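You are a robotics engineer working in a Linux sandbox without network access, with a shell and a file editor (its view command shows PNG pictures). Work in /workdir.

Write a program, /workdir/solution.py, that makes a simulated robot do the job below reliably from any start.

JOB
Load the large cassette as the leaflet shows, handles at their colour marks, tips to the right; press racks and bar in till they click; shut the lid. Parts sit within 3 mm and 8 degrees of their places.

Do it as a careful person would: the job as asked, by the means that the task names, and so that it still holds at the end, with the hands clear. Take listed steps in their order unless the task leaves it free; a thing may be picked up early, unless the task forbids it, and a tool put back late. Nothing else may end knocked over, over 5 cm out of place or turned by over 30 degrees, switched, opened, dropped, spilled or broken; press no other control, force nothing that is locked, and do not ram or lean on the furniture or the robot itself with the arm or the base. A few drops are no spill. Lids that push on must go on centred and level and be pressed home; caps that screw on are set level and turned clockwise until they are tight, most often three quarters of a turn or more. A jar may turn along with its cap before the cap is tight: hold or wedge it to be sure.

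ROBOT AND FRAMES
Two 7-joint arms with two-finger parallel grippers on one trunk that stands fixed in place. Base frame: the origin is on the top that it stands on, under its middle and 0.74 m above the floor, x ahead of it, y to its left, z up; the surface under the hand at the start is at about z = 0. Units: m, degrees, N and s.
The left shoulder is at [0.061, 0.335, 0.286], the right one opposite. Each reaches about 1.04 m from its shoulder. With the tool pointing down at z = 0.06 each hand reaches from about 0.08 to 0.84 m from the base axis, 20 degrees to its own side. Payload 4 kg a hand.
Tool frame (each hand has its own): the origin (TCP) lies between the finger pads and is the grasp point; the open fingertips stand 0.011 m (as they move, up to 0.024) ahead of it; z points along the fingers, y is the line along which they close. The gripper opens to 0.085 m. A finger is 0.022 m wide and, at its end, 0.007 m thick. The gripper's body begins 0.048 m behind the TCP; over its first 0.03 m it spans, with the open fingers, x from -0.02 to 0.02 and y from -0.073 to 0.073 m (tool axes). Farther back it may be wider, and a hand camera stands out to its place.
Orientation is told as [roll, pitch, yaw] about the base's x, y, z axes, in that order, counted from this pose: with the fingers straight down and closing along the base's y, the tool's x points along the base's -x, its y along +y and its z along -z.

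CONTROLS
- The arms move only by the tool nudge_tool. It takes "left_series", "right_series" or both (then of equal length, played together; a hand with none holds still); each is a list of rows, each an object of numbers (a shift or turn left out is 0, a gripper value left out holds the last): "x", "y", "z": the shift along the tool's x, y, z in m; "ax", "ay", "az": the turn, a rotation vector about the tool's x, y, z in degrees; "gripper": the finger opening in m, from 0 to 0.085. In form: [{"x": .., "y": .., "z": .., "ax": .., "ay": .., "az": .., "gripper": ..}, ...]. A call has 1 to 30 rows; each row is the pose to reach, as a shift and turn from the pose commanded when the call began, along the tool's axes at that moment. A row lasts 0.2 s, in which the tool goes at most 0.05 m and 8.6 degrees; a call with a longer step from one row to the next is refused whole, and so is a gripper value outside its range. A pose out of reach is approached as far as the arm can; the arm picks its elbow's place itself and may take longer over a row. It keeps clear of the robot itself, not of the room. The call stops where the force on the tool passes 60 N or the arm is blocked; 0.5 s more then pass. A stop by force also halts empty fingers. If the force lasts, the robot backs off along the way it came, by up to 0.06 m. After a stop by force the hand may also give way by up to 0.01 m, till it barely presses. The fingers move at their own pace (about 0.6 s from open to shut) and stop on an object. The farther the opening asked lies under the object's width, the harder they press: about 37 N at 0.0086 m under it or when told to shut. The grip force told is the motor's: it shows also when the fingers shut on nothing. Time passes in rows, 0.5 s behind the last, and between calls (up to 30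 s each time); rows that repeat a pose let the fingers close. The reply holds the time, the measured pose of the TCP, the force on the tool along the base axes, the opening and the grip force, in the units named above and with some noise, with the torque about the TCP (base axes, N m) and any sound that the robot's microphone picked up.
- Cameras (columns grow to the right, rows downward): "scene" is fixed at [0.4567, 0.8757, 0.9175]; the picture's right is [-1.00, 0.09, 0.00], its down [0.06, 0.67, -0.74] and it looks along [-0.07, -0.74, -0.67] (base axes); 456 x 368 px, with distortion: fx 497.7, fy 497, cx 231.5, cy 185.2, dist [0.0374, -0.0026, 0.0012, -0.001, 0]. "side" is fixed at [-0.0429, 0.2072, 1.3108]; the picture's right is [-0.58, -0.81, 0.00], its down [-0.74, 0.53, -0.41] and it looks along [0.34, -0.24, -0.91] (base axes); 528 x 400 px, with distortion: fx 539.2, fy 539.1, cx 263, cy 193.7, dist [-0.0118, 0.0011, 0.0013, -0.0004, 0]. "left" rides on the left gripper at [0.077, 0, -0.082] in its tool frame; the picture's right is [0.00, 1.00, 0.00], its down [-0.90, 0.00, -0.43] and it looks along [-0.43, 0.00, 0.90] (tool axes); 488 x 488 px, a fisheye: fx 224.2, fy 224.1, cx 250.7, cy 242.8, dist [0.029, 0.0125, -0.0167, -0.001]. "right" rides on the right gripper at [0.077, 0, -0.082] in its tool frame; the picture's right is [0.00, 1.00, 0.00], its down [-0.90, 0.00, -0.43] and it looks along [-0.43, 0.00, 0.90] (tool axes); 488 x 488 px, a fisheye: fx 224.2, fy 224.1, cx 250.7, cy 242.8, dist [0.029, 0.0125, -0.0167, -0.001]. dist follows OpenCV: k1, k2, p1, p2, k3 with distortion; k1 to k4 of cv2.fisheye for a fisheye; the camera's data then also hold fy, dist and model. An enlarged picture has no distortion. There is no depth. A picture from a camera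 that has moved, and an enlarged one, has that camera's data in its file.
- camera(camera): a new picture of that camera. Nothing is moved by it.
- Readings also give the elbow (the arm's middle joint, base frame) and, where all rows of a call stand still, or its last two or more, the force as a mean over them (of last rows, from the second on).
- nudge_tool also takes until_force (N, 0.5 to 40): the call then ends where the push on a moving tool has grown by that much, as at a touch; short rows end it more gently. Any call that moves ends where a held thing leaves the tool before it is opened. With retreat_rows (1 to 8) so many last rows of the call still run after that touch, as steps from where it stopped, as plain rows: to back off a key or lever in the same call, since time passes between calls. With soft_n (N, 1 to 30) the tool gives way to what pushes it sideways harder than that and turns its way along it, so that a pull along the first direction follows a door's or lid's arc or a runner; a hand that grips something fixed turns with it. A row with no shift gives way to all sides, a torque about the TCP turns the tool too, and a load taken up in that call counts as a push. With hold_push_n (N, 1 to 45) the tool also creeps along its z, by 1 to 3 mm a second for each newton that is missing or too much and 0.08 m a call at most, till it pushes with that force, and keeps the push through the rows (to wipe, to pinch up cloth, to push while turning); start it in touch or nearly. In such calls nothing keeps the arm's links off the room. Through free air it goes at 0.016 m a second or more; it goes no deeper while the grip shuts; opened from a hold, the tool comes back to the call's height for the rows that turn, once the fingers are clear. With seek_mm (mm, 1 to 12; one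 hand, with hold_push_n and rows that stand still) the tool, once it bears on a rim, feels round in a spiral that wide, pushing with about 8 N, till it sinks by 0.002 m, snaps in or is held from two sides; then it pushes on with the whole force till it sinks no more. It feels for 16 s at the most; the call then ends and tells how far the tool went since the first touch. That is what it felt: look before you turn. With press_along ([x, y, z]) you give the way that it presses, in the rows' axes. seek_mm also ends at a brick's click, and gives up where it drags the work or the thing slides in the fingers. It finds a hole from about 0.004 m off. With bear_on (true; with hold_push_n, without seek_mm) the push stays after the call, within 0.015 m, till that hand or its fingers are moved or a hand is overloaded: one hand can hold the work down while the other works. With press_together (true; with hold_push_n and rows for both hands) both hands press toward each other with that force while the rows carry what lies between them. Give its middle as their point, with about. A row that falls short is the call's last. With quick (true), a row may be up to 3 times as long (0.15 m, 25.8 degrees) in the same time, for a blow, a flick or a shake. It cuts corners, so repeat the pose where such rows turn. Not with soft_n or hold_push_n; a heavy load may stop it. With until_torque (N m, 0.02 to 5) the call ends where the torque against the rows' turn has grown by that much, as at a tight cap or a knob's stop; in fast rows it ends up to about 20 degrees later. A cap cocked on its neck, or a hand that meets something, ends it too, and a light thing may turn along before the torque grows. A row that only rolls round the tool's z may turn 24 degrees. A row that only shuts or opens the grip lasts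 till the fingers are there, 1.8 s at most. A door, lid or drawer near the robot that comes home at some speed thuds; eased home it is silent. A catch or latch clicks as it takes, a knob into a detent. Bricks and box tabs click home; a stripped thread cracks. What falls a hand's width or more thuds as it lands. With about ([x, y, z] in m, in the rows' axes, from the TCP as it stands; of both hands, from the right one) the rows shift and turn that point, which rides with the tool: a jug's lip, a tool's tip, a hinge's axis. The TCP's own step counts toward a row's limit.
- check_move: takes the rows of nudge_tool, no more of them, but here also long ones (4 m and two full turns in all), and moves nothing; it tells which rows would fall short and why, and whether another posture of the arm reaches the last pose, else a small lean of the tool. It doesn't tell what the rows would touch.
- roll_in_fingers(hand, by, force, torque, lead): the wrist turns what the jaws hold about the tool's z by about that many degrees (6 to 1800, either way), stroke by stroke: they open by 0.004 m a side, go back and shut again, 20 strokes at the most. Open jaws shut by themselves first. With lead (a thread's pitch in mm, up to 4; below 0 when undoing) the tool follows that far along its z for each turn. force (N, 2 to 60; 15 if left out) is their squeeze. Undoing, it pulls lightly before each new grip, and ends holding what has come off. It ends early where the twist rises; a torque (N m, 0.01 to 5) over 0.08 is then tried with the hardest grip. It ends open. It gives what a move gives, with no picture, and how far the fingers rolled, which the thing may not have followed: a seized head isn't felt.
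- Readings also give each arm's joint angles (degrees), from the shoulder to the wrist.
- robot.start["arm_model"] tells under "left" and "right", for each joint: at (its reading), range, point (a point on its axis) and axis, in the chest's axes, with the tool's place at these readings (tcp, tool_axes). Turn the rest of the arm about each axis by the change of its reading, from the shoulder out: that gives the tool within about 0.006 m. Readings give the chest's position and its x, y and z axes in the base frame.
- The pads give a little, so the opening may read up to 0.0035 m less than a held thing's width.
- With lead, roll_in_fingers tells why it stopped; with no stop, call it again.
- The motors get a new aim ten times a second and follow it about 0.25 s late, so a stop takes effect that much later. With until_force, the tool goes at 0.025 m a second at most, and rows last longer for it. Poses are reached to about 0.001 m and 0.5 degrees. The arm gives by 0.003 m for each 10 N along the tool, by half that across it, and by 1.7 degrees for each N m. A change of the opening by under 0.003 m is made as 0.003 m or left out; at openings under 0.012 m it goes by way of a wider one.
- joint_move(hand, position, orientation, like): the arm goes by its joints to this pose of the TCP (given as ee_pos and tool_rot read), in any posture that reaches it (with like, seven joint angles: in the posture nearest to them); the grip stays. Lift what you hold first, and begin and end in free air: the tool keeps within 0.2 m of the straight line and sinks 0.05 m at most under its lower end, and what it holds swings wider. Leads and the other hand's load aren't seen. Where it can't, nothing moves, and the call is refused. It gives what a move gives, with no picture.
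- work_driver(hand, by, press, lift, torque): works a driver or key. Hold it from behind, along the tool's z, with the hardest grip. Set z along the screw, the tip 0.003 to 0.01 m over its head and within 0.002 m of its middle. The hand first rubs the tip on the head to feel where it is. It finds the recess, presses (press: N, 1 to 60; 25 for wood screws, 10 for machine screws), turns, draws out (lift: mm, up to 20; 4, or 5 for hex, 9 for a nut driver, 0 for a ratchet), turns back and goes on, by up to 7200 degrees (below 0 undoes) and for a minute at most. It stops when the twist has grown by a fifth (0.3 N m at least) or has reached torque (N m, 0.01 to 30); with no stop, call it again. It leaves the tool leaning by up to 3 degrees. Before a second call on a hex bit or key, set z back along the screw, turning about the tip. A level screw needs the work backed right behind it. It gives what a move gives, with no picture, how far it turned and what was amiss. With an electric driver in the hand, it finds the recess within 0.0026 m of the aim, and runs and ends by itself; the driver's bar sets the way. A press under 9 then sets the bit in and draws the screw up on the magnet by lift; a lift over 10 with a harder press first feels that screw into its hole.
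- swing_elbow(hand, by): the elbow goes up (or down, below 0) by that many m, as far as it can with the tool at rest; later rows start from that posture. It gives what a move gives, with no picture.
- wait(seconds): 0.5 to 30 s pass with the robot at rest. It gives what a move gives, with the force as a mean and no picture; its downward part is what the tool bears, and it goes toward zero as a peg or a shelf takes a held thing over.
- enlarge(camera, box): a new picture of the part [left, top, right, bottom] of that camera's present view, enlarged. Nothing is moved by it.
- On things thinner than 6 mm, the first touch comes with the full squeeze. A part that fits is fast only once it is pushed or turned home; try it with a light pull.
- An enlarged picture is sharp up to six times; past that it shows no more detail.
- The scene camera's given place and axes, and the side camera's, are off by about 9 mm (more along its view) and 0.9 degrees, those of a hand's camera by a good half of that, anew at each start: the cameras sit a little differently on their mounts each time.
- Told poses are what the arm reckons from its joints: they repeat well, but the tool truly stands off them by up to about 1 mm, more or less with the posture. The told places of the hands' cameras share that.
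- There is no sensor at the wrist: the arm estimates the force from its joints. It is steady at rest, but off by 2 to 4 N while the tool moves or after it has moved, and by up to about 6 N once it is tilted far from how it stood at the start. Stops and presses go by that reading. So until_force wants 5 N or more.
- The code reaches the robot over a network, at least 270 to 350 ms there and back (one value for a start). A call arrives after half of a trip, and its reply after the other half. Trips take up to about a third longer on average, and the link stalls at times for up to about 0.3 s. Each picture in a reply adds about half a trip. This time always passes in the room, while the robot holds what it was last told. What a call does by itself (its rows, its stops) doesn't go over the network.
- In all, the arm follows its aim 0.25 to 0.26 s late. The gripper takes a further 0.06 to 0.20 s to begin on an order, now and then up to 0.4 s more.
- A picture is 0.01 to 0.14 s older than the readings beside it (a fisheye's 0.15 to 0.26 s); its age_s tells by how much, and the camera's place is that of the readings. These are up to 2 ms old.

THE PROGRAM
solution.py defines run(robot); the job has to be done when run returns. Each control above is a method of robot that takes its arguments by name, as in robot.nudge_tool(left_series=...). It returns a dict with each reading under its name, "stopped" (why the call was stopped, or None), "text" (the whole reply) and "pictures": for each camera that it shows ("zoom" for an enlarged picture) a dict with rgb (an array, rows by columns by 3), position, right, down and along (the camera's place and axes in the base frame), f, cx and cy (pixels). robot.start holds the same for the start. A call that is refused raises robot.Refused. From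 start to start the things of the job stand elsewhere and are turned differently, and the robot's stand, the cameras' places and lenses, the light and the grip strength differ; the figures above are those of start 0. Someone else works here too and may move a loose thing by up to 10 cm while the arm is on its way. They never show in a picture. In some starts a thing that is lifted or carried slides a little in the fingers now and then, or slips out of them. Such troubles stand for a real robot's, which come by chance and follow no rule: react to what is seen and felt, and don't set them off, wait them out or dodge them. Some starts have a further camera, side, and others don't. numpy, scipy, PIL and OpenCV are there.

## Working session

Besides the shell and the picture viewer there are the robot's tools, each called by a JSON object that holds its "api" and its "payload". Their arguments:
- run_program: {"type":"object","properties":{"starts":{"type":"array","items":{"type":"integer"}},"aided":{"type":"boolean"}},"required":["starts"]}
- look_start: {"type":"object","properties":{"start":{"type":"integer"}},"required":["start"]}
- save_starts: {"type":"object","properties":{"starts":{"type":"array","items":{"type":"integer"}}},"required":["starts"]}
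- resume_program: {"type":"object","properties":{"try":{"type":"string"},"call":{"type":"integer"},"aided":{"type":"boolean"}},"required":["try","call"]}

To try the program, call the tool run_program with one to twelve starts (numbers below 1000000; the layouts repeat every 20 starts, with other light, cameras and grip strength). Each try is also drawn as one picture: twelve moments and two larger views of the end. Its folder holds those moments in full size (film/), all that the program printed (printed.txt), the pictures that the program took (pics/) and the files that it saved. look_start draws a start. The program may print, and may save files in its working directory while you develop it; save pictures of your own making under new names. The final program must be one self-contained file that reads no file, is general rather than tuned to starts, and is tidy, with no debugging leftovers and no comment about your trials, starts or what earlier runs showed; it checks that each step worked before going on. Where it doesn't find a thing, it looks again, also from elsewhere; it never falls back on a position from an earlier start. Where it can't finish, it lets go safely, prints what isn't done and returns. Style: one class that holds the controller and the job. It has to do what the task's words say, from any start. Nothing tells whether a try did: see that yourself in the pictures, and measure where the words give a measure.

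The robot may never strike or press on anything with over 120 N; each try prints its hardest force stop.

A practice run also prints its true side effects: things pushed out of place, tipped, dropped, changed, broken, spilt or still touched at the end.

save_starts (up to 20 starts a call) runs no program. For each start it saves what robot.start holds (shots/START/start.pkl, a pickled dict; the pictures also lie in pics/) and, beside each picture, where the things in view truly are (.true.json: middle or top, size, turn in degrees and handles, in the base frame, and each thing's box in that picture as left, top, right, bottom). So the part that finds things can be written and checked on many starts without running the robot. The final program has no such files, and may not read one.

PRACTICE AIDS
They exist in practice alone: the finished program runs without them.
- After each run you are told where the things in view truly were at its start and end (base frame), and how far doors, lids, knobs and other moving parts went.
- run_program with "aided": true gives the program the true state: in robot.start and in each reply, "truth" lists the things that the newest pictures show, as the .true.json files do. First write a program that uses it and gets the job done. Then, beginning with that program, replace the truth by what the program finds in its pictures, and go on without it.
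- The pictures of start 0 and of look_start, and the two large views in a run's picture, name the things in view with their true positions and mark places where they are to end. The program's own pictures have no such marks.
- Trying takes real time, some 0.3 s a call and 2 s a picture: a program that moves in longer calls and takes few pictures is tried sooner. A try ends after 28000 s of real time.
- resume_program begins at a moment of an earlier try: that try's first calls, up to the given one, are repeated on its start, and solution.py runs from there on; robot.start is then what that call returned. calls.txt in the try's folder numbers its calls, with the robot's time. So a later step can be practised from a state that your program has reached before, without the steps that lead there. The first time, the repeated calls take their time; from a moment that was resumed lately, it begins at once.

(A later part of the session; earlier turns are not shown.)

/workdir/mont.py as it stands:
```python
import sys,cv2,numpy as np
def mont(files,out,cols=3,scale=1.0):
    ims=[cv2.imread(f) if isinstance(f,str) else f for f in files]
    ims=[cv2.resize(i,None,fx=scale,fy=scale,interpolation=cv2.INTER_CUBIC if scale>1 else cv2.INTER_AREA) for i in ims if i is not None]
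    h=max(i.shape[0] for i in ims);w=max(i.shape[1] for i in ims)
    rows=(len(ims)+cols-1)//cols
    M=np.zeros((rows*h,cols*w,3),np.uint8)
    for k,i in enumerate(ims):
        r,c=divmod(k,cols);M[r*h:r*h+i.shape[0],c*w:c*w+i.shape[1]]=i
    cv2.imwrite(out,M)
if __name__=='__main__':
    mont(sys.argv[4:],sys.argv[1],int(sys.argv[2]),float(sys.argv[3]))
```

```bash
cd /workdir; cat src/c_see.py src/d_find.py
```

```text
    # ------------------------------------------------------------------ pictures

    @staticmethod
    def told_eye(picture):
        eye = frame(picture["position"])
        axes = np.array([picture[axis] for axis in ("right", "down", "along")]).T
        eye[:3, :3] = Rotation.from_matrix(axes).as_matrix()
        return eye

    def fisheye_radius(self, angle):
        """Distance from a fisheye picture's centre, in focal lengths, of a ray (in radians)."""
        angle = np.minimum(angle, 1.3)
        return angle * np.polyval(np.r_[self.lens["dist"][::-1], 1], angle ** 2)

    def to_pixels(self, view, rays):
        aside = length(rays[..., :2])
        if view.fisheye:
            scale = self.fisheye_radius(np.arctan2(aside, rays[..., 2])) / np.maximum(aside, 1e-9)
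        else:
            scale = 1 / np.maximum(rays[..., 2], 0.2 * aside + 1e-9)
        return view.centre + view.focal * rays[..., :2] * scale[..., None]

    def eye(self, view):
        return view.told @ self.mount_error

    def project(self, view, points):
        return self.to_pixels(view, moved(inverse(self.eye(view)), points))

    def unproject(self, view, pixels, height):
        """Where the rays through pixels meet a level plane."""
        rays = (pixels - view.centre) / view.focal
        if view.fisheye:
            angles = np.linspace(0, 1.25, 200)
            rays = unit(rays) * np.tan(np.interp(length(rays), self.fisheye_radius(angles),
                                                 angles))[:, None]
        eye = self.eye(view)
        rays = np.c_[rays, np.ones(len(rays))] @ eye[:3, :3].T
        return eye[:3, 3] + rays * ((height - eye[2, 3]) / np.minimum(rays[:, 2], -0.05))[:, None]

    def pixel_size(self, view, point):
        """The length that one pixel spans at a point."""
        ray = moved(inverse(self.eye(view)), [point])[0]
        return max(length(ray) if view.fisheye else ray[2], 0.02) / view.focal

    def look(self, points=None):
        """A picture from the hand camera: its whole view, or enlarged to hold the points."""
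        if points is None:
            picture = self.robot.camera(camera="right")["pictures"]["right"]
        else:
            lens = SimpleNamespace(told=self.tool @ self.mount, fisheye=True, focal=self.lens["f"],
                                   centre=np.array([self.lens["cx"], self.lens["cy"]]))
            pixels = self.project(lens, points)
            pixels = lens.centre + (pixels - lens.centre).clip(-200, (200, 130))
            half = np.clip(np.ptp(pixels, axis=0).max() / 2 + 14, 45, 165)
            middle = ((pixels.min(0) + pixels.max(0)) / 2).clip(half + 20, 467 - half)
            frame_box = np.r_[middle - half, middle + half].round().astype(int).tolist()
            picture = self.robot.enlarge(camera="right", box=frame_box)["pictures"]["zoom"]
        return self.develop(picture)

    def develop(self, picture):
        """A picture at twice its size, with its colours named and what blocks it marked."""
        rgb = picture["rgb"].astype(np.float32) / 255
        if self.balance is None:
            hue, saturation, value = cv2.split(cv2.cvtColor(rgb, cv2.COLOR_RGB2HSV))
            table = (abs(hue - 140) < 60) & (abs(saturation - 0.2) < 0.14) & (value > 0.35)
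            self.balance = (TABLE_RGB / np.median(rgb[table], axis=0)).astype(np.float32)
        rgb = cv2.resize(cv2.GaussianBlur(rgb, (0, 0), 0.5) * self.balance, (976, 976),
                         interpolation=cv2.INTER_CUBIC).clip(0)
        zoom = 976 / len(picture["rgb"])
        view = SimpleNamespace(rgb=rgb, told=self.told_eye(picture), focal=zoom * picture["f"],
                               centre=zoom * (np.array([picture["cx"], picture["cy"]]) + 0.5) - 0.5,
                               fisheye=picture.get("model") == "fisheye")
        blind = np.ones(rgb.shape[:2], np.uint8)
        blind[3:-3, 3:-3] = 0
        if view.fisheye:
            blind[length(np.indices(blind.shape).T - view.centre[::-1]).T > 1.05 * view.focal] = 1
        balls = self.hand_balls(self.reading["right_grip_width"])
        rays = moved(inverse(self.mount @ self.mount_error), balls[:, :3])
        ring = np.c_[np.cos(ROUND), np.sin(ROUND)]
        for ray, radius in zip(rays, 1.1 * balls[:, 3] + 0.0012):
            if ray[2] > 0.5 * radius:
                across = unit(np.cross(ray, X))
                rim = ray + radius * ring @ np.array([across, unit(np.cross(ray, across))])
                cv2.fillConvexPoly(blind, self.to_pixels(view, rim).astype(np.int32), 1)
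        view.blind = blind > 0
        hue, saturation, value = cv2.split(cv2.cvtColor(rgb, cv2.COLOR_RGB2HSV))
        value = value / np.percentile(value[~view.blind][::7], 75)
        view.masks = {name: (abs(wrap(hue - middle)) < 14) & (saturation > least) & (value > 0.15)
                      for name, (middle, least) in HUES.items()}
        view.masks["black"] = (value < 0.4) & (saturation < 0.3)
        view.table = (abs(hue - 150) < 14) & (abs(saturation - 0.17) < 0.06) & (value > 0.45)
        return view

    def cover(self, view, solids, extra=0.0):
        """The pixels that solids take up."""
        mask = np.zeros(view.blind.shape, np.uint8)
        for solid in solids:
            ends = corners(solid, extra)
            edges = np.linspace(ends[:, None], ends, 5).reshape(-1, 3)
            cv2.fillConvexPoly(mask, cv2.convexHull(self.project(view, edges).astype(np.int32)), 1)
        return mask > 0

    def blocked(self, view):
        """The pixels where the hand or the lid hides the table."""
        if self.cassette is None:
            return view.blind
        return view.blind | self.cover(view, [self.lid_solid()])

    def go_see(self, points, distance, away_from=()):
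        """Bring the camera to where it sees all the points well from about that distance."""
        middle = points.mean(0)
        shifts = np.linspace(-0.6, 0.6, 7) * distance
        spots = grid(shifts, shifts, np.array([1, 1.2, 1.5, 1.9]) * distance, [0], [0],
                     np.arange(0, 360, 30))
        spots[:, :3] += middle
        poses = self.poses_at(spots)
        poses[:, :3, 3] -= poses[:, :3, :3] @ self.mount[:3, 3]
        eyes = spots[:, None, :3]
        rays = unit((points - eyes) @ poses[:, :3, :3])
        hidden = ((rays @ self.mount[:3, 2] < 0.66) | (-rays[..., 0] > 0.53 * rays[..., 2]))
        if self.cassette is not None:
            lid = self.lid_solid()
            near, far = moved(inverse(lid.pose), eyes), moved(inverse(lid.pose), points)
            crossing = far + (near - far) * (far[:, 2] / (far[:, 2] - near[..., 2]))[..., None]
            hidden |= (near[..., 2] * far[:, 2] < 0) & (abs(crossing) < lid.half + 0.008).all(-1)
        costs = (20 * hidden.mean(1) + 3 * length(spots[:, :3] - middle) / distance
                 + 4 * length(spots[:, :2] - middle[:2]) / distance
                 + 2 * length(poses[:, :3, 3] - self.tool[:3, 3]) + (self.twist(poses) / 130) ** 4
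                 + abs(self.twist(poses) - self.twist(self.tool)) / 150)
        for view in away_from:
            costs += 10 * (length(spots[:, :3] - view.told[:3, 3]) < 0.3 * distance)
        costs += 50 * (self.room_distance(poses[:, :3, 3]) < 0.03)
        best, _ = self.easiest(costs, [(poses, self.hand_balls(WIDE_OPEN), self.solids())], 0.015)
        self.travel(poses[best])

    # ------------------------------------------------------------------ finding the parts

    def silhouette(self, view, shape, pose):
        mask = np.zeros(view.blind.shape, np.uint8)
        pixels = np.rint(16 * self.project(view, moved(pose, shape.vertices))).astype(np.int32)
        for face in shape.faces:
            cv2.fillPoly(mask, [pixels[face]], 1, shift=4)
        return mask

    def overlap(self, view, mask, blocked, shape, pose):
        """How well a shape covers the coloured pixels about it (0 to 1), and how much is in view."""
        outline = self.silhouette(view, shape, pose)
        left, top, width, height = cv2.boundingRect(outline)
        reach = int(min(0.006 / self.pixel_size(view, pose[:3, 3]), 60)) + 1
        window = np.s_[max(top - reach, 0):top + height + reach,
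                       max(left - reach, 0):left + width + reach]
        inside, clear = outline[window] > 0, ~blocked[window]
        coloured = mask[window] & grown(inside, reach) & clear
        spine = moved(pose, np.outer(np.linspace(-1, 1, 21), shape.half * X))
        return ((inside & coloured).sum() / max(((inside & clear) | coloured).sum(), 1),
                1 - lookup(blocked, self.project(view, spine)).mean())

    def fit(self, part, guess, views, slack, slide=0.0):
        """Fit a part's outline to its colour in the views, from a guess.

        The guess may be off along the part by the length slide, and else by about slack (three
        shifts and three turns). Returns the pose, its overlap and the share in view of the last.
        """
        shape = part.shape
        layers = []
        for view in views:
            blocked = view.blind if part is self.held or shape is TAB else self.blocked(view)
            blocked = blocked | self.cover(view, self.lookalikes(part), 0.001)
            layers.append((view, view.masks[part.colour] & ~blocked, blocked))
        slid = guess @ frame(np.outer(np.arange(-slide, slide + 1e-4, 0.004), X))
        guess = max(slid, key=lambda pose: self.overlap(*layers[-1], shape, pose)[0])
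        fields = []
        for view, mask, blocked in layers:
            outside, inside = (cv2.distanceTransform(side.astype(np.uint8), cv2.DIST_L2, 5)
                               for side in (~mask, mask | blocked))
            field = np.where(mask, 0.5 - inside, outside - 0.5).clip(-300, 300)
            fields.append(cv2.GaussianBlur(field, (0, 0), 1) * self.pixel_size(view, guess[:3, 3]))
        step, pose = np.zeros(7), guess
        for noise in (0.004, 0.0015, 0.0006, 0.0003):
            rims = []
            for view, _, blocked in layers:
                pixels = self.project(view, moved(pose, shape.rims))
                core = cv2.erode(self.silhouette(view, shape, pose), np.ones((3, 3))) > 0
                rims.append(shape.rims[~lookup(core | grown(blocked, 4), pixels)])

            def misfit(change):
                trial, fringe = guess @ frame(change[:3], change[3:6]), change[6]
                return np.concatenate([sample(field, self.project(view, moved(trial, rim))) + fringe
                                       for view, field, rim in zip(views, fields, rims)])

            step = settle(misfit, np.r_[slack, 0.0004], noise, step)
            pose = guess @ frame(step[:3], step[3:6])
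        return (pose,) + self.overlap(*layers[-1], shape, pose)

    def lookalikes(self, part):
        """Other things of a part's colour: its mark in the cassette, or the other rack."""
        if part.shape is HANDLE and self.cassette is not None:
            row = ROWS[self.marks.index(part.colour)]
            return [box(self.cassette, (MARK_X, row, FLOOR), (0.013, 0.008, 0.0005))]
        return [solid for other in self.racks if part.shape is RACK and other is not part
                and other.pose is not None for solid in self.part_solids(other)]

    def blobs(self, view, mask, height, least, most):
        """Patches of a mask whose area lies between least and most, as points on a level plane."""
        count, labels, stats, middles = cv2.connectedComponentsWithStats(mask.astype(np.uint8))
        for label, middle in enumerate(self.unproject(view, middles[1:], height), 1):
            area = stats[label, cv2.CC_STAT_AREA] * self.pixel_size(view, middle) ** 2
            if least < area < most and length(middle[:2] - view.told[:2, 3]) < view.told[2, 3]:
                yield self.unproject(view, np.argwhere(labels == label)[:, ::-1], height)

    def sightings(self, part, view):
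        """Poses and overlaps of the things in a view that look like a part."""
        mask = view.masks[part.colour] & ~self.blocked(view)
        mask &= ~self.cover(view, self.lookalikes(part), 0.002)
        for points in self.blobs(view, mask, 0.012, 3e-4, 5e-3):
            spread, axes = np.linalg.eigh(np.cov(points[:, :2].T))
            width, extent = np.sqrt(12 * spread.clip(0))
            if extent > max(3 * width, 0.045) and extent < 0.24:
                guess = frame(points.mean(0), bearing(axes[:, 1]) * Z)
                slide = 0.004 * round(abs(part.shape.half[0] - extent / 2) / 0.004 + 1)
                yield max((self.fit(part, guess @ frame(turn=roll * X), [view],
                                    self.slack(part, 0.012, 5), slide)
                           for roll in ((0, 90, -90, 180) if part.shape is RACK else (0,))),
                          key=lambda sighting: sighting[1])

    @staticmethod
    def slack(part, shift, turn):
        """How far a part that lies loose may be from a guess."""
        return (shift, shift, shift, 0.01 if part.shape is HANDLE else turn / 4, turn, turn)

    def spot(self, part, views):
        """Where in the views a part may lie: up to three poses, the likeliest first."""
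        akin = [other.pose[:3, 3] for other in self.parts
                if other.shape is part.shape and other.pose is not None
                and (other is part or part.shape is HANDLE)]
        found = [(overlap * min(1, 0.3 + share), pose) for view in views
                 for pose, overlap, share in self.sightings(part, view)
                 if -0.02 < pose[2, 3] < 0.07 and overlap > 0.5]
        poses = []
        for _, pose in sorted(found, key=lambda entry: min(
                [length(entry[1][:3, 3] - spot) for spot in akin], default=0) - entry[0]):
            if part.shape is HANDLE and part.pose is not None and pose[:3, 0] @ part.pose[:3, 0] < 0:
                pose = pose @ about(Z, 180)
            if all(length(pose[:2, 3] - other[:2, 3]) > 0.03 for other in poses):
                poses.append(pose)
        return poses[:3]

    @staticmethod
    def attitude(part, pose):
        """The quarter turn about its length in which a part lies; 0 is upright."""
        roll = 90 * round(roll_of(pose) / 90)
        return roll if part.shape is RACK else roll % 180 if part.shape is BAR else 0

    def measure(self, part, views, search=False):
        """Refine a loose part's pose from close views; False if it isn't about there.

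        A part that seems to lie level on the table, the rest or its seat is taken to do so.
        """
        slack = self.slack(part, 0.006, 4)
        pose, overlap, share = self.fit(part, part.pose, views, slack, 0.008)
        for guess in self.spot(part, views)[:1] if search and overlap < 0.9 else ():
            rival = self.fit(part, guess, views, slack)
            if rival[1] > overlap + 0.03:
                pose, overlap, share = rival
        level = about(Z, bearing(pose[:3, 0])) @ about(X, self.attitude(part, pose))
        upward = abs(level[2, :3])
        height = min((upward @ part.shape.half, part.seat_height),
                     key=lambda height: abs(height - pose[2, 3]))
        if (abs(height - pose[2, 3]) < 0.0055 and abs(pose[2, 0]) < 0.08
                or self.lowest(part, pose) < -0.003):
            level[:3, 3] = *pose[:2, 3], height
            laid = self.fit(part, level, views, np.r_[0.006 * (1.001 - upward), 4 * (upward + 0.001)])
            if laid[1] > overlap - 0.06 or self.lowest(part, pose) < -0.003:
                pose, overlap, share = laid
        if overlap > 0.7 and share > 0.3:
            part.pose = pose @ about(X, -roll_of(pose) if part.shape is HANDLE else 0)
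        return overlap > 0.7 and share > 0.3

    @staticmethod
    def lowest(part, pose):
        return moved(pose, part.shape.vertices)[:, 2].min()

    def find_tip(self, part, view):
        """Turn an instrument's frame round if its steel tip shows at the other end."""
        contrasts = []
        for end in (1, -1):
            strip = grid(end * np.arange(0.063, 0.083, 0.001), np.arange(-12, 13) * 0.0006, [0])
            pixels = self.project(view, moved(part.pose, strip)).reshape(-1, 25, 2)
            colours = np.stack([sample(view.rgb[..., channel], pixels) for channel in range(3)], -1)
            ridge = np.minimum(length(colours[:, 7:18] - colours[:, :11]),
                               length(colours[:, 7:18] - colours[:, 14:]))
            if lookup(self.blocked(view), pixels).mean() > 0.3:
                return
            contrasts.append(np.median(ridge.max(1)))
        if contrasts[1] > 1.5 * contrasts[0]:
            part.pose = part.pose @ about(Z, 180)

    # ------------------------------------------------------------------ finding the cassette

    def spot_cassette(self, views):
        """Find the row of colour marks, and with it the cassette and the marks' order."""
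        marks = grid(MARK_X + np.array([-0.008, 0, 0.008]), ROWS, (-0.004, 0.004))
        marks = np.c_[marks[:, 0], marks[:, 1] + marks[:, 2], np.full(36, FLOOR)]
        gaps = grid([MARK_X], np.arange(-4, 5) * 0.025, [FLOOR])
        floor = grid(np.linspace(-0.05, 0.08, 6), ROWS, [FLOOR])
        best = 0
        for view in views:
            spots = []
            for colour in HANDLE_COLOURS[1:]:
                for points in self.blobs(view, view.masks[colour] & ~view.blind, FLOOR, 1e-4, 3e-3):
                    points = points[::len(points) // 400 + 1]
                    crowd = np.exp(-(length(points[:, None] - points) / 0.012) ** 2).sum(1)
                    spots.append(points[crowd.argmax()])
            poses = [frame(first * (1, 1, 0), (bearing(second - first) - 90) * Z)
                     @ frame((-MARK_X, -row, 0))
                     for first, second in itertools.permutations(spots, 2)
                     if 0.04 < length(second - first) < 0.135 for row in ROWS[:4]]
            if not poses:
                continue
            poses = np.array(poses)
            masks = np.stack([view.masks[colour] & ~view.blind for colour in HANDLE_COLOURS], -1)
            shares = lookup(masks, self.project(view, moved(poses, marks)))
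            shares = shares.reshape(-1, 3, 6, 2, 6).mean((1, 3))
            scores = (np.minimum(shares.max(1).sum(1), shares.max(2).sum(1))
                      - 3 * lookup(masks, self.project(view, moved(poses, gaps))).any(-1).mean(1)
                      - 3 * lookup(view.table, self.project(view, moved(poses, floor))).mean(1))
            index = scores.argmax()
            if scores[index] > max(best, 3):
                best, self.cassette = scores[index], poses[index]
                order = max(itertools.permutations(range(6)),
                            key=lambda colours: shares[index, range(6), colours].sum())
                if not any(part.done for part in self.parts):
                    self.marks = tuple(HANDLE_COLOURS[colour] for colour in order)
        return best > 0

    def fit_cassette(self, views, calibrate=False):
        """Fit the cassette, and perhaps the camera's mount, to the edges of marks and slots.

        Returns the share of the edges in view that then fit.
        """
        clutter = [solid for part in self.parts if part.pose is not None
                   for solid in self.part_solids(part)] + self.cassette_solids()[1:]
        slack = (0.01, 0.01, 5) + ((0.005, 0.005, 0.008, 0.7, 0.7, 0.7) if calibrate else ())
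        cassette, mount_error, step = self.cassette, self.mount_error, np.zeros(len(slack))

        def misfit(change):
            self.cassette = cassette @ frame((change[0], change[1], 0), change[2] * Z)
            if calibrate:
                self.mount_error = mount_error @ frame(change[3:6], change[6:])
            return np.concatenate([((self.project(view, moved(self.cassette, points)) - pixels)
                                    * normals).sum(1) for view, points, pixels, normals in found])

        hidden = [grown(view.blind, 6) | self.cover(view, clutter, 0.0005) for view in views]
        for reach in (0.016, 0.006, 0.002, 0.0012):
            found = []
            for view, mask in zip(views, hidden):
                edges = EDGES[~lookup(mask, self.project(view, moved(self.cassette, EDGES[:, :3])))]
                found.append((view,) + self.find_edges(view, edges, reach))
            step = settle(misfit, slack, reach / 6, step)
            errors = misfit(step)
        return (abs(errors) < 0.0005).sum() / max(len(errors), 60)

    def find_edges(self, view, edges, reach):
        """Seek edges of the cassette's floor: from afar by the marks' colours, else by contrast.

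        Returns their points, their pixels, and normals that turn pixel differences into lengths.
        """
        offsets = np.linspace(-reach, reach, 25)
        tracks = self.project(view, moved(self.cassette, edges[:, None, :3]
                                          + offsets[:, None] * edges[:, None, 3:]))
        on_mark = edges[:, :1] < -0.065
        if reach > 0.003:
            rows = abs(edges[:, 1:2] - ROWS).argmin(1)
            inside = np.array([lookup(view.masks[colour], tracks) & (colour != "black")
                               for colour in self.marks])[rows, range(len(edges))]
            strength = -np.gradient(1.0 * inside, axis=1) * on_mark
        else:
            colours = np.stack([sample(view.rgb[..., channel], tracks) for channel in range(3)], -1)
            slopes = np.gradient(colours, axis=1)
            strength = np.where(on_mark, length(slopes), slopes.sum(-1))
        strength = ndimage.gaussian_filter1d(strength, 1, axis=1)
        rows, peak = np.arange(len(edges)), strength[:, 1:-1].argmax(1) + 1
        before, top, after = (strength[rows, peak + shift] for shift in (-1, 0, 1))
        fine = ((after - before) / np.maximum(2 * (2 * top - before - after), 1e-6)).clip(-1, 1)
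        stride = (tracks[:, -1] - tracks[:, 0]) / 24
        along = self.project(view, moved(self.cassette, edges[:, :3]
                                         + 1e-4 * np.cross(edges[:, 3:], Z))) - tracks[:, 12]
        normals = along[:, ::-1] * (1, -1)
        normals *= (reach / 12 / ((normals * stride).sum(1) + 1e-12))[:, None]
        pixels = tracks[rows, peak] + fine[:, None] * stride
        return edges[top > 0, :3], pixels[top > 0], normals[top > 0]

    # ------------------------------------------------------------------ looking round

    def survey(self):
        """Look over all the table from above; note the cassette, the parts and the free room."""
        self.survey_views = []
        for x, y in SURVEY_SPOTS:
            self.go_see(grid((x - 0.27, x, x + 0.27), (y - 0.12, y + 0.12), [0]), 0.48)
            self.survey_views.append(self.look())
        if not self.spot_cassette(self.survey_views):
            raise RuntimeError("the cassette is not to be seen")
        for part in reversed(self.parts):
            if part.pose is None:
                part.pose = next(iter(self.spot(part, self.survey_views)), None)
        self.place_rest()
        self.map_room()

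    def place_rest(self):
        """Take the instrument rest to lie under the six handles, if they lie side by side."""
        poses = np.array([part.pose for part in self.instruments
                          if part.pose is not None and part.seat is None])
        if len(poses) == 6:
            along = np.linalg.svd(poses[:, :2, 0])[2][0]
            middle = poses[:, :3, 3].mean(0)
            if length(poses[:, :3, 3] - middle).max() < 0.11:
                self.rest = frame(middle * (1, 1, 0), bearing(along) * Z)

    def map_room(self):
        """Space is empty where a ray has passed on its way to the table or to a known thing."""
        cells = ROOM_CORNER + CELL * np.indices(ROOM_CELLS).reshape(3, -1).T
        empty = cells[:, 2] > CEILING
        for view in self.survey_views:
            known = self.cover(view, self.loose_solids() + [self.lid_solid()], 0.02)
            bare = cv2.blur(((view.table | known) & ~view.blind).astype(np.float32), (9, 9)) > 0.5
            empty |= lookup(~grown(~bare | view.blind, 6), self.project(view, cells))
        empty = np.maximum.accumulate(empty.reshape(ROOM_CELLS), axis=2)
        self.room = CELL * (ndimage.distance_transform_edt(empty)
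                            - (ndimage.distance_transform_edt(~empty) - 1).clip(0))

    def tray_points(self):
        return moved(self.cassette, grid((-0.1, 0, 0.1), (-0.088, 0, 0.088), [FLOOR]))

    def calibrate(self):
        """Learn how the camera sits on the hand from views of the cassette from all sides."""
        facing = bearing(self.cassette[:3, 3] - SHOULDER) + 180
        twists = np.array([-100, 0, 100]) * np.copysign(1, -self.twist(self.tool))
        views = []
        for twist, aside in zip(twists, (-0.04, 0.04, 0)):
            above = moved(self.cassette, [(aside, -0.01, 0.28)])[0]
            self.travel(frame(above, (facing + twist) * Z) @ DOWN @ frame(-0.03 * X))
            views.append(self.look(self.tray_points()))
        self.go_see(self.tray_points(), 0.22)
        views.append(self.look(self.tray_points()))
        self.fit_cassette(views, calibrate=True)
        if self.fit_cassette(views, calibrate=True) < 0.7:
            self.mount_error = np.eye(4)
            raise RuntimeError("the views of the cassette do not agree")

    def track_cassette(self, view):
        """Follow the cassette, and what lies in it, in a view; False if it isn't about there."""
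        before = self.cassette
        if self.fit_cassette([view]) < 0.55:
            self.cassette = before
            return False
        self.carry_contents(before)
        return True

    def carry_contents(self, before):
        for part in self.parts:
            if part.seat is not None and part.pose is not None:
                part.pose = self.cassette @ inverse(before) @ part.pose

    def find_cassette(self):
        """Get a close view of the cassette, searching for it if it has been moved."""
        for attempt in range(4):
            self.go_see(self.tray_points(), 0.22 + 0.03 * attempt)
            view = self.look(self.tray_points())
            if self.track_cassette(view):
                self.cassette_in_doubt = False
                return view
            before = self.cassette
            self.go_see(self.tray_points(), 0.4, [view])
            if not self.spot_cassette([self.look()]):
                self.survey()
            self.carry_contents(before)
        raise RuntimeError("the cassette is not to be made out")

    @staticmethod
    def points_round(part, margin):
        reach = part.shape.half[0] + margin + (0.02 if part.shape is HANDLE else 0)
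        level = frame(part.pose[:3, 3], bearing(part.pose[:3, 0]) * Z)
        return moved(level, grid(np.linspace(-reach, reach, 5), (-margin, margin), [0]))

    def inspect(self, part):
        """Look closely at where a part is thought to be; False if it is not about there."""
        self.go_see(self.points_round(part, 0.012), 0.22)
        views = [self.look(self.points_round(part, 0.07))]
        if not self.measure(part, views, search=True):
            return False
        if min(abs(self.lowest(part, part.pose)), abs(part.pose[2, 3] - part.seat_height)) > 1e-4:
            self.go_see(self.points_round(part, 0.012), 0.22, views)
            views.append(self.look(self.points_round(part, 0.03)))
            self.measure(part, views)
        if part.shape is HANDLE and part.seat is None:
            self.find_tip(part, views[0])
            for other in self.instruments:
                if other is not part and other.pose is not None and other.seat is None:
                    self.measure(other, views[:1])
            self.place_rest()
        return True

    def find(self, part):
        """Measure a part's pose: where it was, else round about there, else anywhere."""
        searches = [self.survey_views, None]
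        if part.pose is not None:
            if self.inspect(part):
                return
            self.go_see(self.points_round(part, 0.1), 0.36)
            searches[0] = [self.look()]
        for views in searches:
            if views is None:
                self.survey()
            for part.pose in self.spot(part, views or self.survey_views):
                if self.inspect(part):
                    return
        part.pose = None
        raise RuntimeError("it is not to be seen")
```

```bash
cd /workdir; cat src/e_plan.py src/f_do.py src/g_job.py; cat dev/mk.sh dev/t_job.py dev/rec.py
```

```text
    # ------------------------------------------------------------------ choosing how to handle a part

    def seats(self, part):
        """The poses, in the cassette's frame, in which a part is in its place."""
        if part.shape is HANDLE:
            return frame([(HANDLE_X, ROWS[self.marks.index(part.colour)], HANDLE_Z)])
        sides = [0]
        if part.shape is RACK:
            sides = [side for side in (-RACK_X, RACK_X) if not any(
                rack.done and rack is not part and rack.seat[0, 3] * side > 0
                for rack in self.racks)]
        return np.array([frame((side, 0, part.seat_height), yaw * Z)
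                         for side in sides for yaw in (-90, 90)])

    def side_grasps(self, part):
        """Tool poses in a part's frame that take it across from above, their costs and its width."""
        roll = self.attitude(part, part.pose)
        width, height = 2 * abs(about(X, roll)[1:3, 1:3]) @ part.shape.half[1:]
        if part.shape is HANDLE:
            middle, places, leans = 0.01, (-0.04, -0.02, -0.005, 0.005, 0.015), (0, 7, 14, 21, 30)
        else:
            middle, places, leans = 0, (0, -0.025, 0.025, -0.05, 0.05), (0,)
        place, lean, pitch, flip = grid(np.unique(np.r_[0, places]), np.unique(np.outer((-1, 1), leans)),
                                        np.arange(-40, 41, 10), (0, 180)).T
        depth = 0.0075 if roll else min(height - 0.0005 * (part.shape is BAR), 0.0105)
        tips = (max(height / 2 - depth, 0.0015 - part.pose[2, 3])
                + FINGER_HALF_WIDTH * np.sin(np.radians(abs(pitch))))
        grasps = (about(X, lean - roll) @ frame(np.outer(middle + place, X) + np.outer(tips, Z))
                  @ about(Y, pitch) @ about(Z, flip) @ DOWN @ frame(-self.fingertip(width) * Z))
        return grasps, (pitch / 20) ** 2 + (lean / 25) ** 2 + abs(place) / 0.025, width

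    def tooth_grasps(self, roll):
        """Tool poses in the frame of a rack that lies on its side, that take it by a tooth."""
        place, lean = grid((0, -0.025, 0.025), (10, 5, 0)).T
        corner = frame(np.outer(place, X) + 0.0037 * Z)
        return (corner @ about(X, -roll) @ about(Z, roll) @ DOWN @ about(Y, -lean)
                @ frame((FINGER_HALF_WIDTH, 0, -self.fingertip(TOOTH))),
                abs(place) / 0.01 + (10 - lean) / 10)

    def pick_stages(self, part, poses, opening):
        balls, solids = self.hand_balls(opening), self.solids(without=part)
        return [(poses, balls, solids), (poses @ frame(-APPROACH * Z), balls, solids)]

    def put_stages(self, part, poses, opening):
        balls, solids = self.hand_balls(opening), self.solids(without=part)
        return [(poses, balls, solids), (frame(APPROACH * Z) @ poses, balls, solids)]

    def plan(self, part):
        """The easiest way on with a part: to its seat, or else to a free spot on the table.

        A plan has the grasp, the finger openings, and either the seat or the roll at which to
        set the part down and the grasp that is to follow.
        """
        roll = self.attitude(part, part.pose)
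        grasps, costs, width = self.side_grasps(part)
        grip = dict(width=width, opening=width + 0.011, squeeze=0.0, seat=None)
        picks = self.pick_stages(part, part.pose @ grasps, grip["opening"])
        index, cost = self.easiest(costs + DETOUR, picks)
        plans = [SimpleNamespace(**grip, cost=cost, grasp=grasps[index], roll=roll, then=None)]
        if roll == 0:
            seats = self.seats(part)
            if part.shape is HANDLE:
                seats = seats @ about(X, np.array([0, -7, 7, -14, 14, -21, 21]))
            which, how = grid(range(len(seats)), range(len(grasps))).astype(int).T
            puts = self.put_stages(part, self.cassette @ seats[which] @ grasps[how], width + 0.005)
            costs = costs[how] + 10 * abs(seats[which, 2, 1])
            index, cost = self.easiest(costs, [(poses[how], *rest) for poses, *rest in picks] + puts)
            plans.append(SimpleNamespace(**grip | dict(seat=seats[which[index]]), cost=cost,
                                         grasp=grasps[how[index]], roll=0, then=None))
            index, cost = self.easiest(costs, puts)
            plans[0].then, plans[0].cost = grasps[how[index]], plans[0].cost + cost
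        elif part.shape is RACK and abs(roll) == 90:
            grasps, costs = self.tooth_grasps(roll)
            index, cost = self.easiest(costs, self.pick_stages(part, part.pose @ grasps, 0.018))
            plans[0].then = about(X, roll) @ grasps[0]
            plans.append(SimpleNamespace(width=TOOTH, opening=0.018, squeeze=0.008, seat=None,
                                         cost=cost, grasp=grasps[index], roll=roll / 5, then=None))
        else:
            plans[0].roll = roll - np.copysign(50, roll)
        return min(plans, key=lambda plan: plan.cost)

    def free_spot(self, part, plan):
        """A pose on the table where the held part can be set down and taken up again."""
        spots = grid(np.arange(0.16, 0.7, 0.035), np.arange(-0.7, 0.35, 0.035), [0],
                     np.arange(0, 360, 15))
        levels = frame(spots[:, :3], spots[:, 3:] * Z)
        ends = 0.103 if part.shape is HANDLE else part.shape.half[0]
        spine = moved(levels, np.outer(np.linspace(-ends, ends, 7), X) + 0.008 * Z)
        space = np.minimum(self.room_distance(spine),
                           self.distance(spine, self.solids(without=part)[1:])).min(1)
        levels, space = levels[space > 0.025], space[space > 0.025]
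        if not len(levels):
            raise RuntimeError("no free spot on the table")
        rolled = about(X, plan.roll)
        poses = levels @ frame(abs(rolled[2, :3]) @ part.shape.half * Z) @ rolled
        then = DOWN @ frame(-0.02 * Z) if plan.then is None else plan.then
        stages = (self.pick_stages(part, poses @ self.grasp, plan.opening)
                  + self.pick_stages(part, frame(0.01 * Z) @ levels @ then, 0.025))
        costs = 2 * length(poses[:, :3, 3] - self.tool[:3, 3]) + 60 * (0.06 - space).clip(0)
        return poses[self.easiest(costs, stages)[0]]

    # ------------------------------------------------------------------ handling a part

    def holds(self):
        return self.reading["right_grip_width"] > self.opening + 0.003

    def pick(self, part, plan):
        """Take a part as planned, after a last look at it, and lift it."""
        self.travel(part.pose @ plan.grasp @ frame(-APPROACH * Z))
        self.set_fingers(plan.opening)
        expected = part.pose
        if not self.measure(part, [self.look(self.points_round(part, 0.02))]):
            raise RuntimeError("it is no longer where it was")
        change = offset(expected, part.pose)
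        if length(change[:3]) > 0.008 or length(change[3:]) > 6:
            raise RuntimeError("it has moved")
        goal = part.pose @ plan.grasp
        self.glide(goal @ frame(-0.03 * Z), step=0.015)
        if self.feel(goal, 9):
            raise RuntimeError("the fingers met something")
        self.set_fingers(plan.squeeze)
        if abs(self.reading["right_grip_width"] + 0.0004 - plan.width) > 0.0024:
            raise RuntimeError("the fingers missed it")
        self.held, self.grasp, part.seat = part, plan.grasp, None
        lifted = frame(0.012 * Z) @ goal
        self.glide(lifted, lifted @ frame(-0.04 * Z), step=0.01)

    def check_grasp(self, view, slide):
        """Measure how the held part sits in the fingers now."""
        part = self.held
        axes = abs(self.grasp[:3, :3])
        turns = axes @ (0.7, 4, 0.7) * (0.01 if part.shape is HANDLE else 1, 1, 1)
        pose, overlap, _ = self.fit(part, self.tool @ inverse(self.grasp), [view],
                                    np.r_[axes @ (0.005, 0.001, 0.002), turns], slide)
        if not self.holds() or overlap < 0.6:
            raise RuntimeError("it is not in the fingers as it should be")
        part.pose, self.grasp = pose, inverse(pose) @ self.tool

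    def held_points(self):
        """Points about the half of the held part that the camera sees."""
        return moved(self.tool, grid((-0.04, 0.11), (-0.08, 0.08), (0, 0.06)))

    def let_go(self, opening):
        """Open the fingers a little and draw them back along themselves."""
        self.set_fingers(opening)
        self.held.pose, self.held = self.tool @ inverse(self.grasp), None
        self.glide(self.tool @ frame(-0.02 * Z), step=0.005)
        self.glide(self.tool @ frame(-0.03 * Z))

    def set_aside(self, part, plan):
        """Set the held part down on a free spot of the table, rolled as planned."""
        self.check_grasp(self.look(self.held_points()), 0.04 * (plan.squeeze == 0))
        spot = self.free_spot(part, plan)
        self.travel(frame(APPROACH * Z) @ spot @ self.grasp)
        self.check_grasp(self.look(self.held_points()), 0.012 * (plan.squeeze == 0))
        self.glide(frame(0.015 * Z) @ spot @ self.grasp, step=0.015)
        self.feel(spot @ self.grasp, 7)
        self.let_go(plan.opening)
        lying = about(X, 90 * round(plan.roll / 90))
        part.pose = frame((*spot[:2, 3], abs(lying[2, :3]) @ part.shape.half),
                          bearing(spot[:3, 0]) * Z) @ lying

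    def insert(self, part, plan):
        """Bring the held part to its seat, measuring both on the way, and press it home."""
        aside = -np.copysign(0.02, plan.seat[1, 3]) * (part.shape is HANDLE)

        def above_seat(height, across=0.0):
            return self.cassette @ frame((0, across, height)) @ plan.seat @ self.grasp

        self.travel(above_seat(APPROACH, aside))
        for height, slide in ((0.02, 0.04), (0.02, 0.008)):
            view = self.look(self.held_points())
            self.check_grasp(view, slide)
            if not self.track_cassette(view):
                raise RuntimeError("the cassette is no longer where it was")
            self.glide(above_seat(height, aside if slide > 0.01 else 0), step=0.01)
        idle_force = self.force[2]
        self.clicked = False
        self.feel(above_seat(-0.0005), 8)
        if self.tool[2, 3] - above_seat(0)[2, 3] > 0.004:
            raise RuntimeError("it does not go in")
        if part.shape is not HANDLE:
            self.press(idle_force, 32)
        part.seat, part.clicked = plan.seat, self.clicked
        self.let_go(plan.width + 0.005)

    def press_on(self, points, solids, limit):
        """Press with the shut fingertips on the handiest of some points; True if it clicked."""
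        options = grid(range(len(points)), (0, 15, -15, 30, -30), (0, 15, -15, 30, -30),
                       np.arange(0, 360, 15))
        poses = self.poses_at(np.c_[points[options[:, 0].astype(int)], options[:, 1:]])
        poses = frame(np.outer(0.002 + abs(poses[:, 2, :2]) @ (0.011, 0.007), Z)) @ poses
        poses = poses @ frame(-self.fingertip(0) * Z)
        balls = self.hand_balls(0)
        best, _ = self.easiest(options[:, 0] + (length(options[:, 1:3]) / 15) ** 2,
                               [(poses, balls, solids)])
        self.set_fingers(0)
        self.travel(frame(0.03 * Z) @ poses[best])
        idle_force, self.clicked = self.force[2], False
        self.feel(frame(-0.006 * Z) @ poses[best], 6)
        self.press(idle_force, limit)
        self.glide(frame(0.04 * Z) @ self.tool)
        return self.clicked

    def in_place(self, part):
        """Whether a part, as last measured, is well within the tolerance of a seat."""
        for seat in self.seats(part):
            error = offset(self.cassette @ seat, part.pose)
            if length(error[:3]) < 0.0022 and length(error[3:]) < 4:
                part.seat = seat
                return True
        return False

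    def load(self, part):
        """Get a part into its place, however it lies, trying anew after each setback."""
        plan = None
        for _ in range(ATTEMPTS):
            try:
                if self.reading["right_joint angles"][5] < 0:
                    self.go_home()
                if self.held:
                    self.set_aside(part, plan)
                if self.cassette_in_doubt or part.seat is not None:
                    view = self.find_cassette()
                if part.seat is None or not self.measure(part, [view]):
                    self.find(part)
                if not self.in_place(part):
                    plan = self.plan(part)
                    self.pick(part, plan)
                    if plan.seat is None:
                        self.set_aside(part, plan)
                    else:
                        self.insert(part, plan)
                elif part.shape is HANDLE or part.clicked:
                    part.done = True
                    return
                else:
                    top = np.outer((0, 0.05, -0.05), X) + part.shape.half * Z
                    part.clicked = self.press_on(moved(part.pose, top), self.solids(part), 48)
            except (RuntimeError, self.robot.Refused) as setback:
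                print(f"{part.name}: {setback}")
                self.back_off()
        raise RuntimeError(f"the {part.name} could not be put in place")

    def back_off(self):
        """After a setback: note whether a part is still held, and draw the hand back."""
        self.cassette_in_doubt = True
        if self.held and not self.holds():
            last = self.tool @ inverse(self.grasp)
            self.held.pose = frame((*last[:2, 3], 0.01), bearing(last[:3, 0]) * Z)
            self.held = None
        if not self.held and self.holds():
            self.set_fingers(min(self.reading["right_grip_width"] + 0.006, WIDE_OPEN))
        if self.tool[2, 3] < 0.12:
            away = 0.01 * (self.tool[2, :3] if self.held else -Z)
            self.nudge([np.r_[count * away, 0, 0, 0] for count in range(1, 6)])

    # ------------------------------------------------------------------ the lid

    def find_lid(self):
        """Measure how far the lid is open by its tab; returns the tab's pose."""
        tab = self.new_part("tab", "teal", TAB, 0)
        angles = np.arange(0, LID_OPEN + 9, 2)
        poses = self.lid_pose(angles) @ frame(-0.1905 * Y)
        views = []
        for distance in (0.2, 0.3, 0.3):
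            points = moved(self.lid_pose(self.lid_angle), grid((-0.04, 0.04), (-0.19, -0.21), [0]))
            self.go_see(points, distance, views)
            views.append(self.look(None if views else points))
            view = views[-1]
            overlaps = [self.overlap(view, view.masks["teal"], view.blind, TAB, pose)[0]
                        for pose in poses]
            best = np.argmax(overlaps)
            pose, overlap, _ = self.fit(tab, poses[best], [view], (0.004, 0.001, 0.004, 1, 1, 1))
            if overlap > 0.6:
                hinged = moved(inverse(self.lid_pose(0)), [pose[:3, 3]])[0]
                self.lid_angle = np.degrees(np.arctan2(hinged[2], -hinged[1]))
                return pose
        raise RuntimeError("the lid's tab is not to be seen")

    def swing_lid(self):
        """Pinch the tab by its sides and lead the lid down along its arc."""
        shares = np.linspace(0, 1, 26)
        lids = self.lid_pose(self.lid_angle + shares * (5 - self.lid_angle))
        first, last, flip = grid(np.arange(-40, 61, 10), np.arange(-50, 41, 10), (-90, 90)).T
        leans = first + np.outer(shares, last - first)
        turns = (self.cassette * (1, 1, 1, 0) + np.diag([0, 0, 0, 1])) @ about(X, leans)
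        pinch = frame(-0.004 * Y + 0.0175 * Z) @ about(Z, flip) @ DOWN
        paths = frame(moved(lids, [-0.196 * Y])) @ turns @ pinch
        balls, solids = self.hand_balls(0.05), self.solids(lid=False)
        stages = [(paths[0] @ frame(-0.04 * Z), balls, solids)]
        stages += [(poses, balls, solids + [box(lid, (0, -0.092, 0), (0.102, 0.09, 0.001))])
                   for poses, lid in zip(paths[::5], lids[::5])]
        twists = self.twist(paths)
        costs = (first / 30) ** 2 + (last / 30) ** 2 + 50 * (abs(np.diff(twists, axis=0)).max(0) > 90)
        path = paths[:, self.easiest(costs, stages)[0]]
        self.set_fingers(0.064)
        self.travel(path[0] @ frame(-0.04 * Z))
        if self.feel(path[0], 8):
            raise RuntimeError("the fingers met something")
        self.set_fingers(0.035)
        if not self.holds():
            raise RuntimeError("the fingers missed the tab")
        self.follow(path[1:])
        self.lid_angle = 3
        self.set_fingers(0.064)
        self.glide(self.tool @ frame(-0.05 * Z))

    def shut_lid(self):
        latched = False
        for _ in range(ATTEMPTS):
            try:
                if self.lid_angle > 60:
                    self.find_cassette()
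                tab = self.find_lid()
                if self.lid_angle > 12:
                    self.swing_lid()
                elif not latched:
                    points = moved(tab, [(x, 0.02, 0.002) for x in (0, 0.02, -0.02)])
                    latched = self.press_on(points, self.solids(lid=False), 45)
                else:
                    return
            except (RuntimeError, self.robot.Refused) as setback:
                print(f"lid: {setback}")
                self.back_off()
        raise RuntimeError("the lid could not be shut")

    # ------------------------------------------------------------------ the job

    def get_ready(self):
        self.park_left_arm()
        self.go_home()
        for _ in range(3):
            try:
                self.survey()
                self.calibrate()
                return
            except RuntimeError as setback:
                print(f"looking round: {setback}")
        raise RuntimeError("the cassette could not be found")

    def do_job(self):
        self.get_ready()
        by_colour = {part.colour: part for part in self.instruments}
        # The end rows come first: there the hand must lean over the next row.
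        order = [by_colour[self.marks[row]] for row in (0, 5, 4, 3, 2, 1)]
        for part in self.racks + order + [self.bar]:
            self.load(part)
        self.shut_lid()
        self.go_see(self.tray_points(), 0.35)
#!/bin/bash
# usage: mk.sh [tail]  -> builds dev/core.py and solution.py (with recorder)
cd /workdir
cat src/[a-y]_*.py > dev/core.py
cat dev/core.py dev/rec.py dev/${1:-t_job}.py > solution.py
python -m py_compile solution.py && wc -l dev/core.py


def _fmt(v):
    if isinstance(v, np.ndarray) and v.shape == (4, 4):
        return 'P(%.4f %.4f %.4f y%.1f p%.1f r%.1f)' % (*v[:3, 3], bearing(v[:3, 0]), np.degrees(np.arcsin(v[2, 0].clip(-1, 1))), roll_of(v))
    if isinstance(v, SimpleNamespace):
        if hasattr(v, 'name'): return v.name + ' ' + _fmt(v.pose)
        if hasattr(v, 'squeeze'): return 'plan c=%.1f seat=%s roll=%s g=%s' % (v.cost, _fmt(v.seat), v.roll, _fmt(v.grasp))
        return '.'
    if isinstance(v, (tuple, list)): return '[' + ' '.join(_fmt(x) for x in v[:4]) + ']'
    if isinstance(v, (float, np.floating)): return '%.3f' % v
    if isinstance(v, np.ndarray): return '~'
    return str(v)
def _wrap(name):
    f = getattr(CassetteLoader, name)
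    def g(self, *a, **k):
        if name in ('load', 'pick', 'insert', 'set_aside', 'shut_lid', 'survey', 'swing_lid', 'press_on', 'find_cassette', 'find'): _tr('>>', name, _fmt(a[:1]))
        try: r = f(self, *a, **k)
        except RuntimeError as e:
            _tr('  !!', name, e); raise
        if name in ('measure', 'plan', 'fit_cassette', 'check_grasp', 'in_place', 'free_spot', 'find_lid', 'spot'):
            ex = _fmt(self.cassette) if name == 'fit_cassette' else 'in tool ' + _fmt(DOWN @ inverse(self.grasp)) if name == 'check_grasp' else self.lid_angle if name == 'find_lid' else ''
            if name == 'in_place': ex = [np.round(offset(self.cassette @ t, a[0].pose) * (1e3, 1e3, 1e3, 1, 1, 1), 1).tolist() for t in self.seats(a[0]) if length(offset(self.cassette @ t, a[0].pose)[:3]) < 0.02 and abs(offset(self.cassette @ t, a[0].pose)[5]) < 60]
            _tr('  ', name, _fmt(a[0]) if a and hasattr(a[0], 'name') else '', '->', _fmt(r), ex, 'ov=%.2f/%.2f' % self._ov if name in ('measure', 'check_grasp', 'find_lid') else '')
        if name == 'fit': self._ov = r[1:]
        return r
    setattr(CassetteLoader, name, g)
for _n in ('load', 'pick', 'insert', 'set_aside', 'shut_lid', 'survey', 'swing_lid', 'press_on', 'find_cassette', 'find', 'measure', 'plan', 'fit_cassette', 'check_grasp', 'in_place', 'free_spot', 'find_lid', 'fit', 'spot'): _wrap(_n)


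def run(robot):
    s = CassetteLoader(_Rec(robot))
    try:
        s.do_job()
        print('DONE t=%.0f' % s.reading['time_s'])
    except Exception:
        print(_tb.format_exc()[-600:])


import pickle as _pk, time as _time, traceback as _tb
_tf = open('trace.txt', 'w')
_print = print
def _tr(*a): _print(*a, file=_tf, flush=True)
class _Rec:
    def __init__(s, robot):
        s._r = robot; s.start = robot.start; s.Refused = robot.Refused; s.n = 0
        s._f = open('log.pkl', 'wb'); _pk.dump(('start', {}, robot.start), s._f); s._f.flush()
    def __getattr__(s, name):
        def call(**kw):
            s.n += 1
            try:
                rep = getattr(s._r, name)(**kw)
            except s.Refused as e:
                _tr('#%d REFUSED %s %s' % (s.n, name, e)); _pk.dump((name, kw, str(e)), s._f); s._f.flush(); raise
            _pk.dump((name, kw, rep), s._f); s._f.flush()
            if 'right_ee_pos' in rep:
                extra = [l for l in rep['text'].split('\n') if not l.startswith(('left_', 'right_', 'chest', 'time_s', 'left joints', 'right joints', 'stops so far'))]
                _tr('#%d %s t=%.0f' % (s.n, name[:5], rep['time_s']), list(rep['right_ee_pos']), list(rep['right_tool_rot']), 'F', list(rep['right_ft_force']), 'g', rep['right_grip_width'], 'q', [round(v) for v in rep['right_joint angles']], ' | '.join(extra))
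            else:
                _tr('#%d %s' % (s.n, name), kw.get('box', ''))
            return rep
        return call
```

View /workdir/start0/pics/000_scene.png

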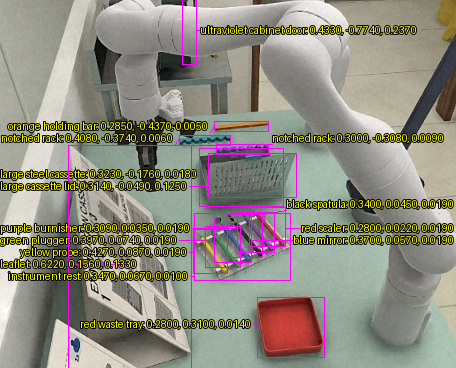

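```bash
cd /workdir; ls; ls runs tries 2>/dev/null | head -40; cat dev/tr.sh dev/pv.py dev/lg.py dev/t6.py
```

```text
__pycache__
dev
mont.py
pics
runs
shots
show_truth.py
solution.py
src
start0
v
runs:
002_start0
003_start0
004_start0
005_start0
006_start0
007_start0
007_start1
007_start14
007_start15
007_start17
007_start18
007_start19
007_start3
007_start4
007_start6
007_start8
007_start9
008_start0
009_start0
010_start0
#!/bin/bash
# tr.sh RUN START [grep-pattern]
f=/workdir/runs/$1_start$2/trace.txt
if [ -z "$3" ]; then grep -v "enlarge\|camera" $f | cut -c1-200; else grep -n -E "$3" $f | cut -c1-220; fi
# pv.py RUN START call call ... : picture + labels
from lg import *
log=load(sys.argv[1],sys.argv[2]); s=CassetteLoader(Stub(log[0][2]))
pick=[int(x) for x in sys.argv[3:]]
first=[n for n,e in enumerate(log) if e[0]=='camera'][:1]
V=[v for v in views_of(log,s,set(pick+first)) if v.n in pick]
mont([bgr(v) for v in V]+[labels(v) for v in V],'/workdir/v/a.png',len(V),min(0.5,1.4/len(V)))
import pickle,glob,sys,time
from core import *
np.set_printoptions(precision=4,suppress=True,linewidth=200)
sys.path.insert(0,'/workdir')
from mont import mont
def load(run,start):
    f=open(sorted(glob.glob(f'/workdir/runs/{run}_start{start}/log.pkl'))[-1],'rb'); out=[]
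    while True:
        try: out.append(pickle.load(f))
        except EOFError: return out
class Stub:
    def __init__(s,start): s.start=start
def views_of(log,s,pick=None):
    """develop all pictures; returns list of (call, view)"""
    out=[]
    for n,(name,kw,rep) in enumerate(log):
        if isinstance(rep,str): continue
        if 'right_ee_pos' in rep: s.reading=rep
        if name in('camera','enlarge') and (pick is None or n in pick):
            v=s.develop(list(rep['pictures'].values())[0]); v.truth=rep.get('truth'); v.n=n; v.reading=s.reading; out.append(v)
    return out
def truths(log):
    T={}
    for name,kw,rep in log:
        for x in (rep.get('truth') or []) if not isinstance(rep,str) else []: T[(x['name'],tuple(x['centre']))]=x
    return list(T.values())
def bgr(v): return (v.rgb[:,:,::-1].clip(0,1.4)*180).astype(np.uint8)
COL=dict(red=(0,0,255),orange=(0,140,255),yellow=(0,255,255),green=(0,200,0),teal=(200,200,0),blue=(255,50,0),purple=(255,0,200),black=(0,0,0))
def labels(v):
    im=np.full(v.rgb.shape,160,np.uint8); im[v.table]=(225,255,225)
    for k,m in v.masks.items(): im[m]=COL[k]
    im[v.blind]=im[v.blind]//2+np.array([60,30,60],np.uint8)
    return im
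from lg import *
def desc(s,pose):
    c=s.coordinates(pose[None])[0]; return '[%.2f %.2f lean %.0f tw %.0f]'%(c[0],c[1],length(c[3:5]),s.twist(pose))
def true_pose(p,T,cur):
    key={'teal':'notched rack','orange':'orange holding'}.get(p.colour,p.colour+' ')
    c=[t for t in T if t['name'].startswith(key) and 'size' in t and max(t['size'])>0.14 and min(t['size'])<0.02]
    t=min(c,key=lambda t:length(np.array(t['centre'])-cur[:3,3]))
    if p.shape is HANDLE: return frame(t['centre'],t['yaw']*Z)@frame(-0.018*X)
    pose=cur.copy(); pose[:3,3]=t['centre']; return pose
maps=[]
for st in sys.argv[1:]:
    log=load('007',st); s=CassetteLoader(Stub(log[0][2])); V=views_of(log,s); T=truths(log)
    s.survey_views=V[:5]
    s.spot_cassette(V[:5]); s.fit_cassette(V[5:9],True)
    for p in s.parts[::-1]: p.pose=(s.spot(p,V[:5])or[None])[0]
    s.place_rest(); t0=time.time(); s.map_room()
    print('start',st,'rest',s.rest is not None,'map %.1fs'%(time.time()-t0))
    h=(s.room<=0).sum(2); im=cv2.applyColorMap((h*13).clip(0,255).astype(np.uint8),cv2.COLORMAP_JET)
    maps.append(cv2.resize(im[::-1,::-1],None,fx=5,fy=5,interpolation=0))
    for p in s.racks+[s.bar]:
        for v in V[9:15]:
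            c=[q for q in s.spot(p,[v]) if length(q[:2,3]-p.pose[:2,3])<0.03]
            if c: p.pose=c[0]; s.measure(p,[v]); break
    for p in s.instruments: p.pose=true_pose(p,T,p.pose)
    s.place_rest()
    order=s.racks+[s.instruments[HANDLE_COLOURS.index(c)] for c in [s.marks[i] for i in (0,5,4,3,2,1)]]+[s.bar]
    out=[]
    for p in order:
        for k in range(4):
            t0=time.time(); pl=s.plan(p)
            txt='%s %.1f %s'%(p.name[:3],pl.cost,desc(s,p.pose@pl.grasp))
            if pl.seat is not None:
                p.seat=pl.seat; p.pose=s.cassette@pl.seat; p.done=True
                out.append(txt+desc(s,p.pose@pl.grasp)+'%.1fs'%(time.time()-t0)); break
            s.grasp=pl.grasp; sp=s.free_spot(p,pl)
            out.append(txt+' ASIDE r%d '%pl.roll+desc(s,sp@pl.grasp)+'%.1fs'%(time.time()-t0))
            r=90*round(pl.roll/90); lv=frame(sp[:3,3]*(1,1,0),bearing(sp[:3,0])*Z)@about(X,r); lv[2,3]=abs(lv[2,:3])@p.shape.half; p.pose=lv
    print('\n'.join('   '+o for o in out if float(o.split()[1])>3 or 'ASIDE' in o))
mont(maps,'/workdir/v/a.png',3,1)
```

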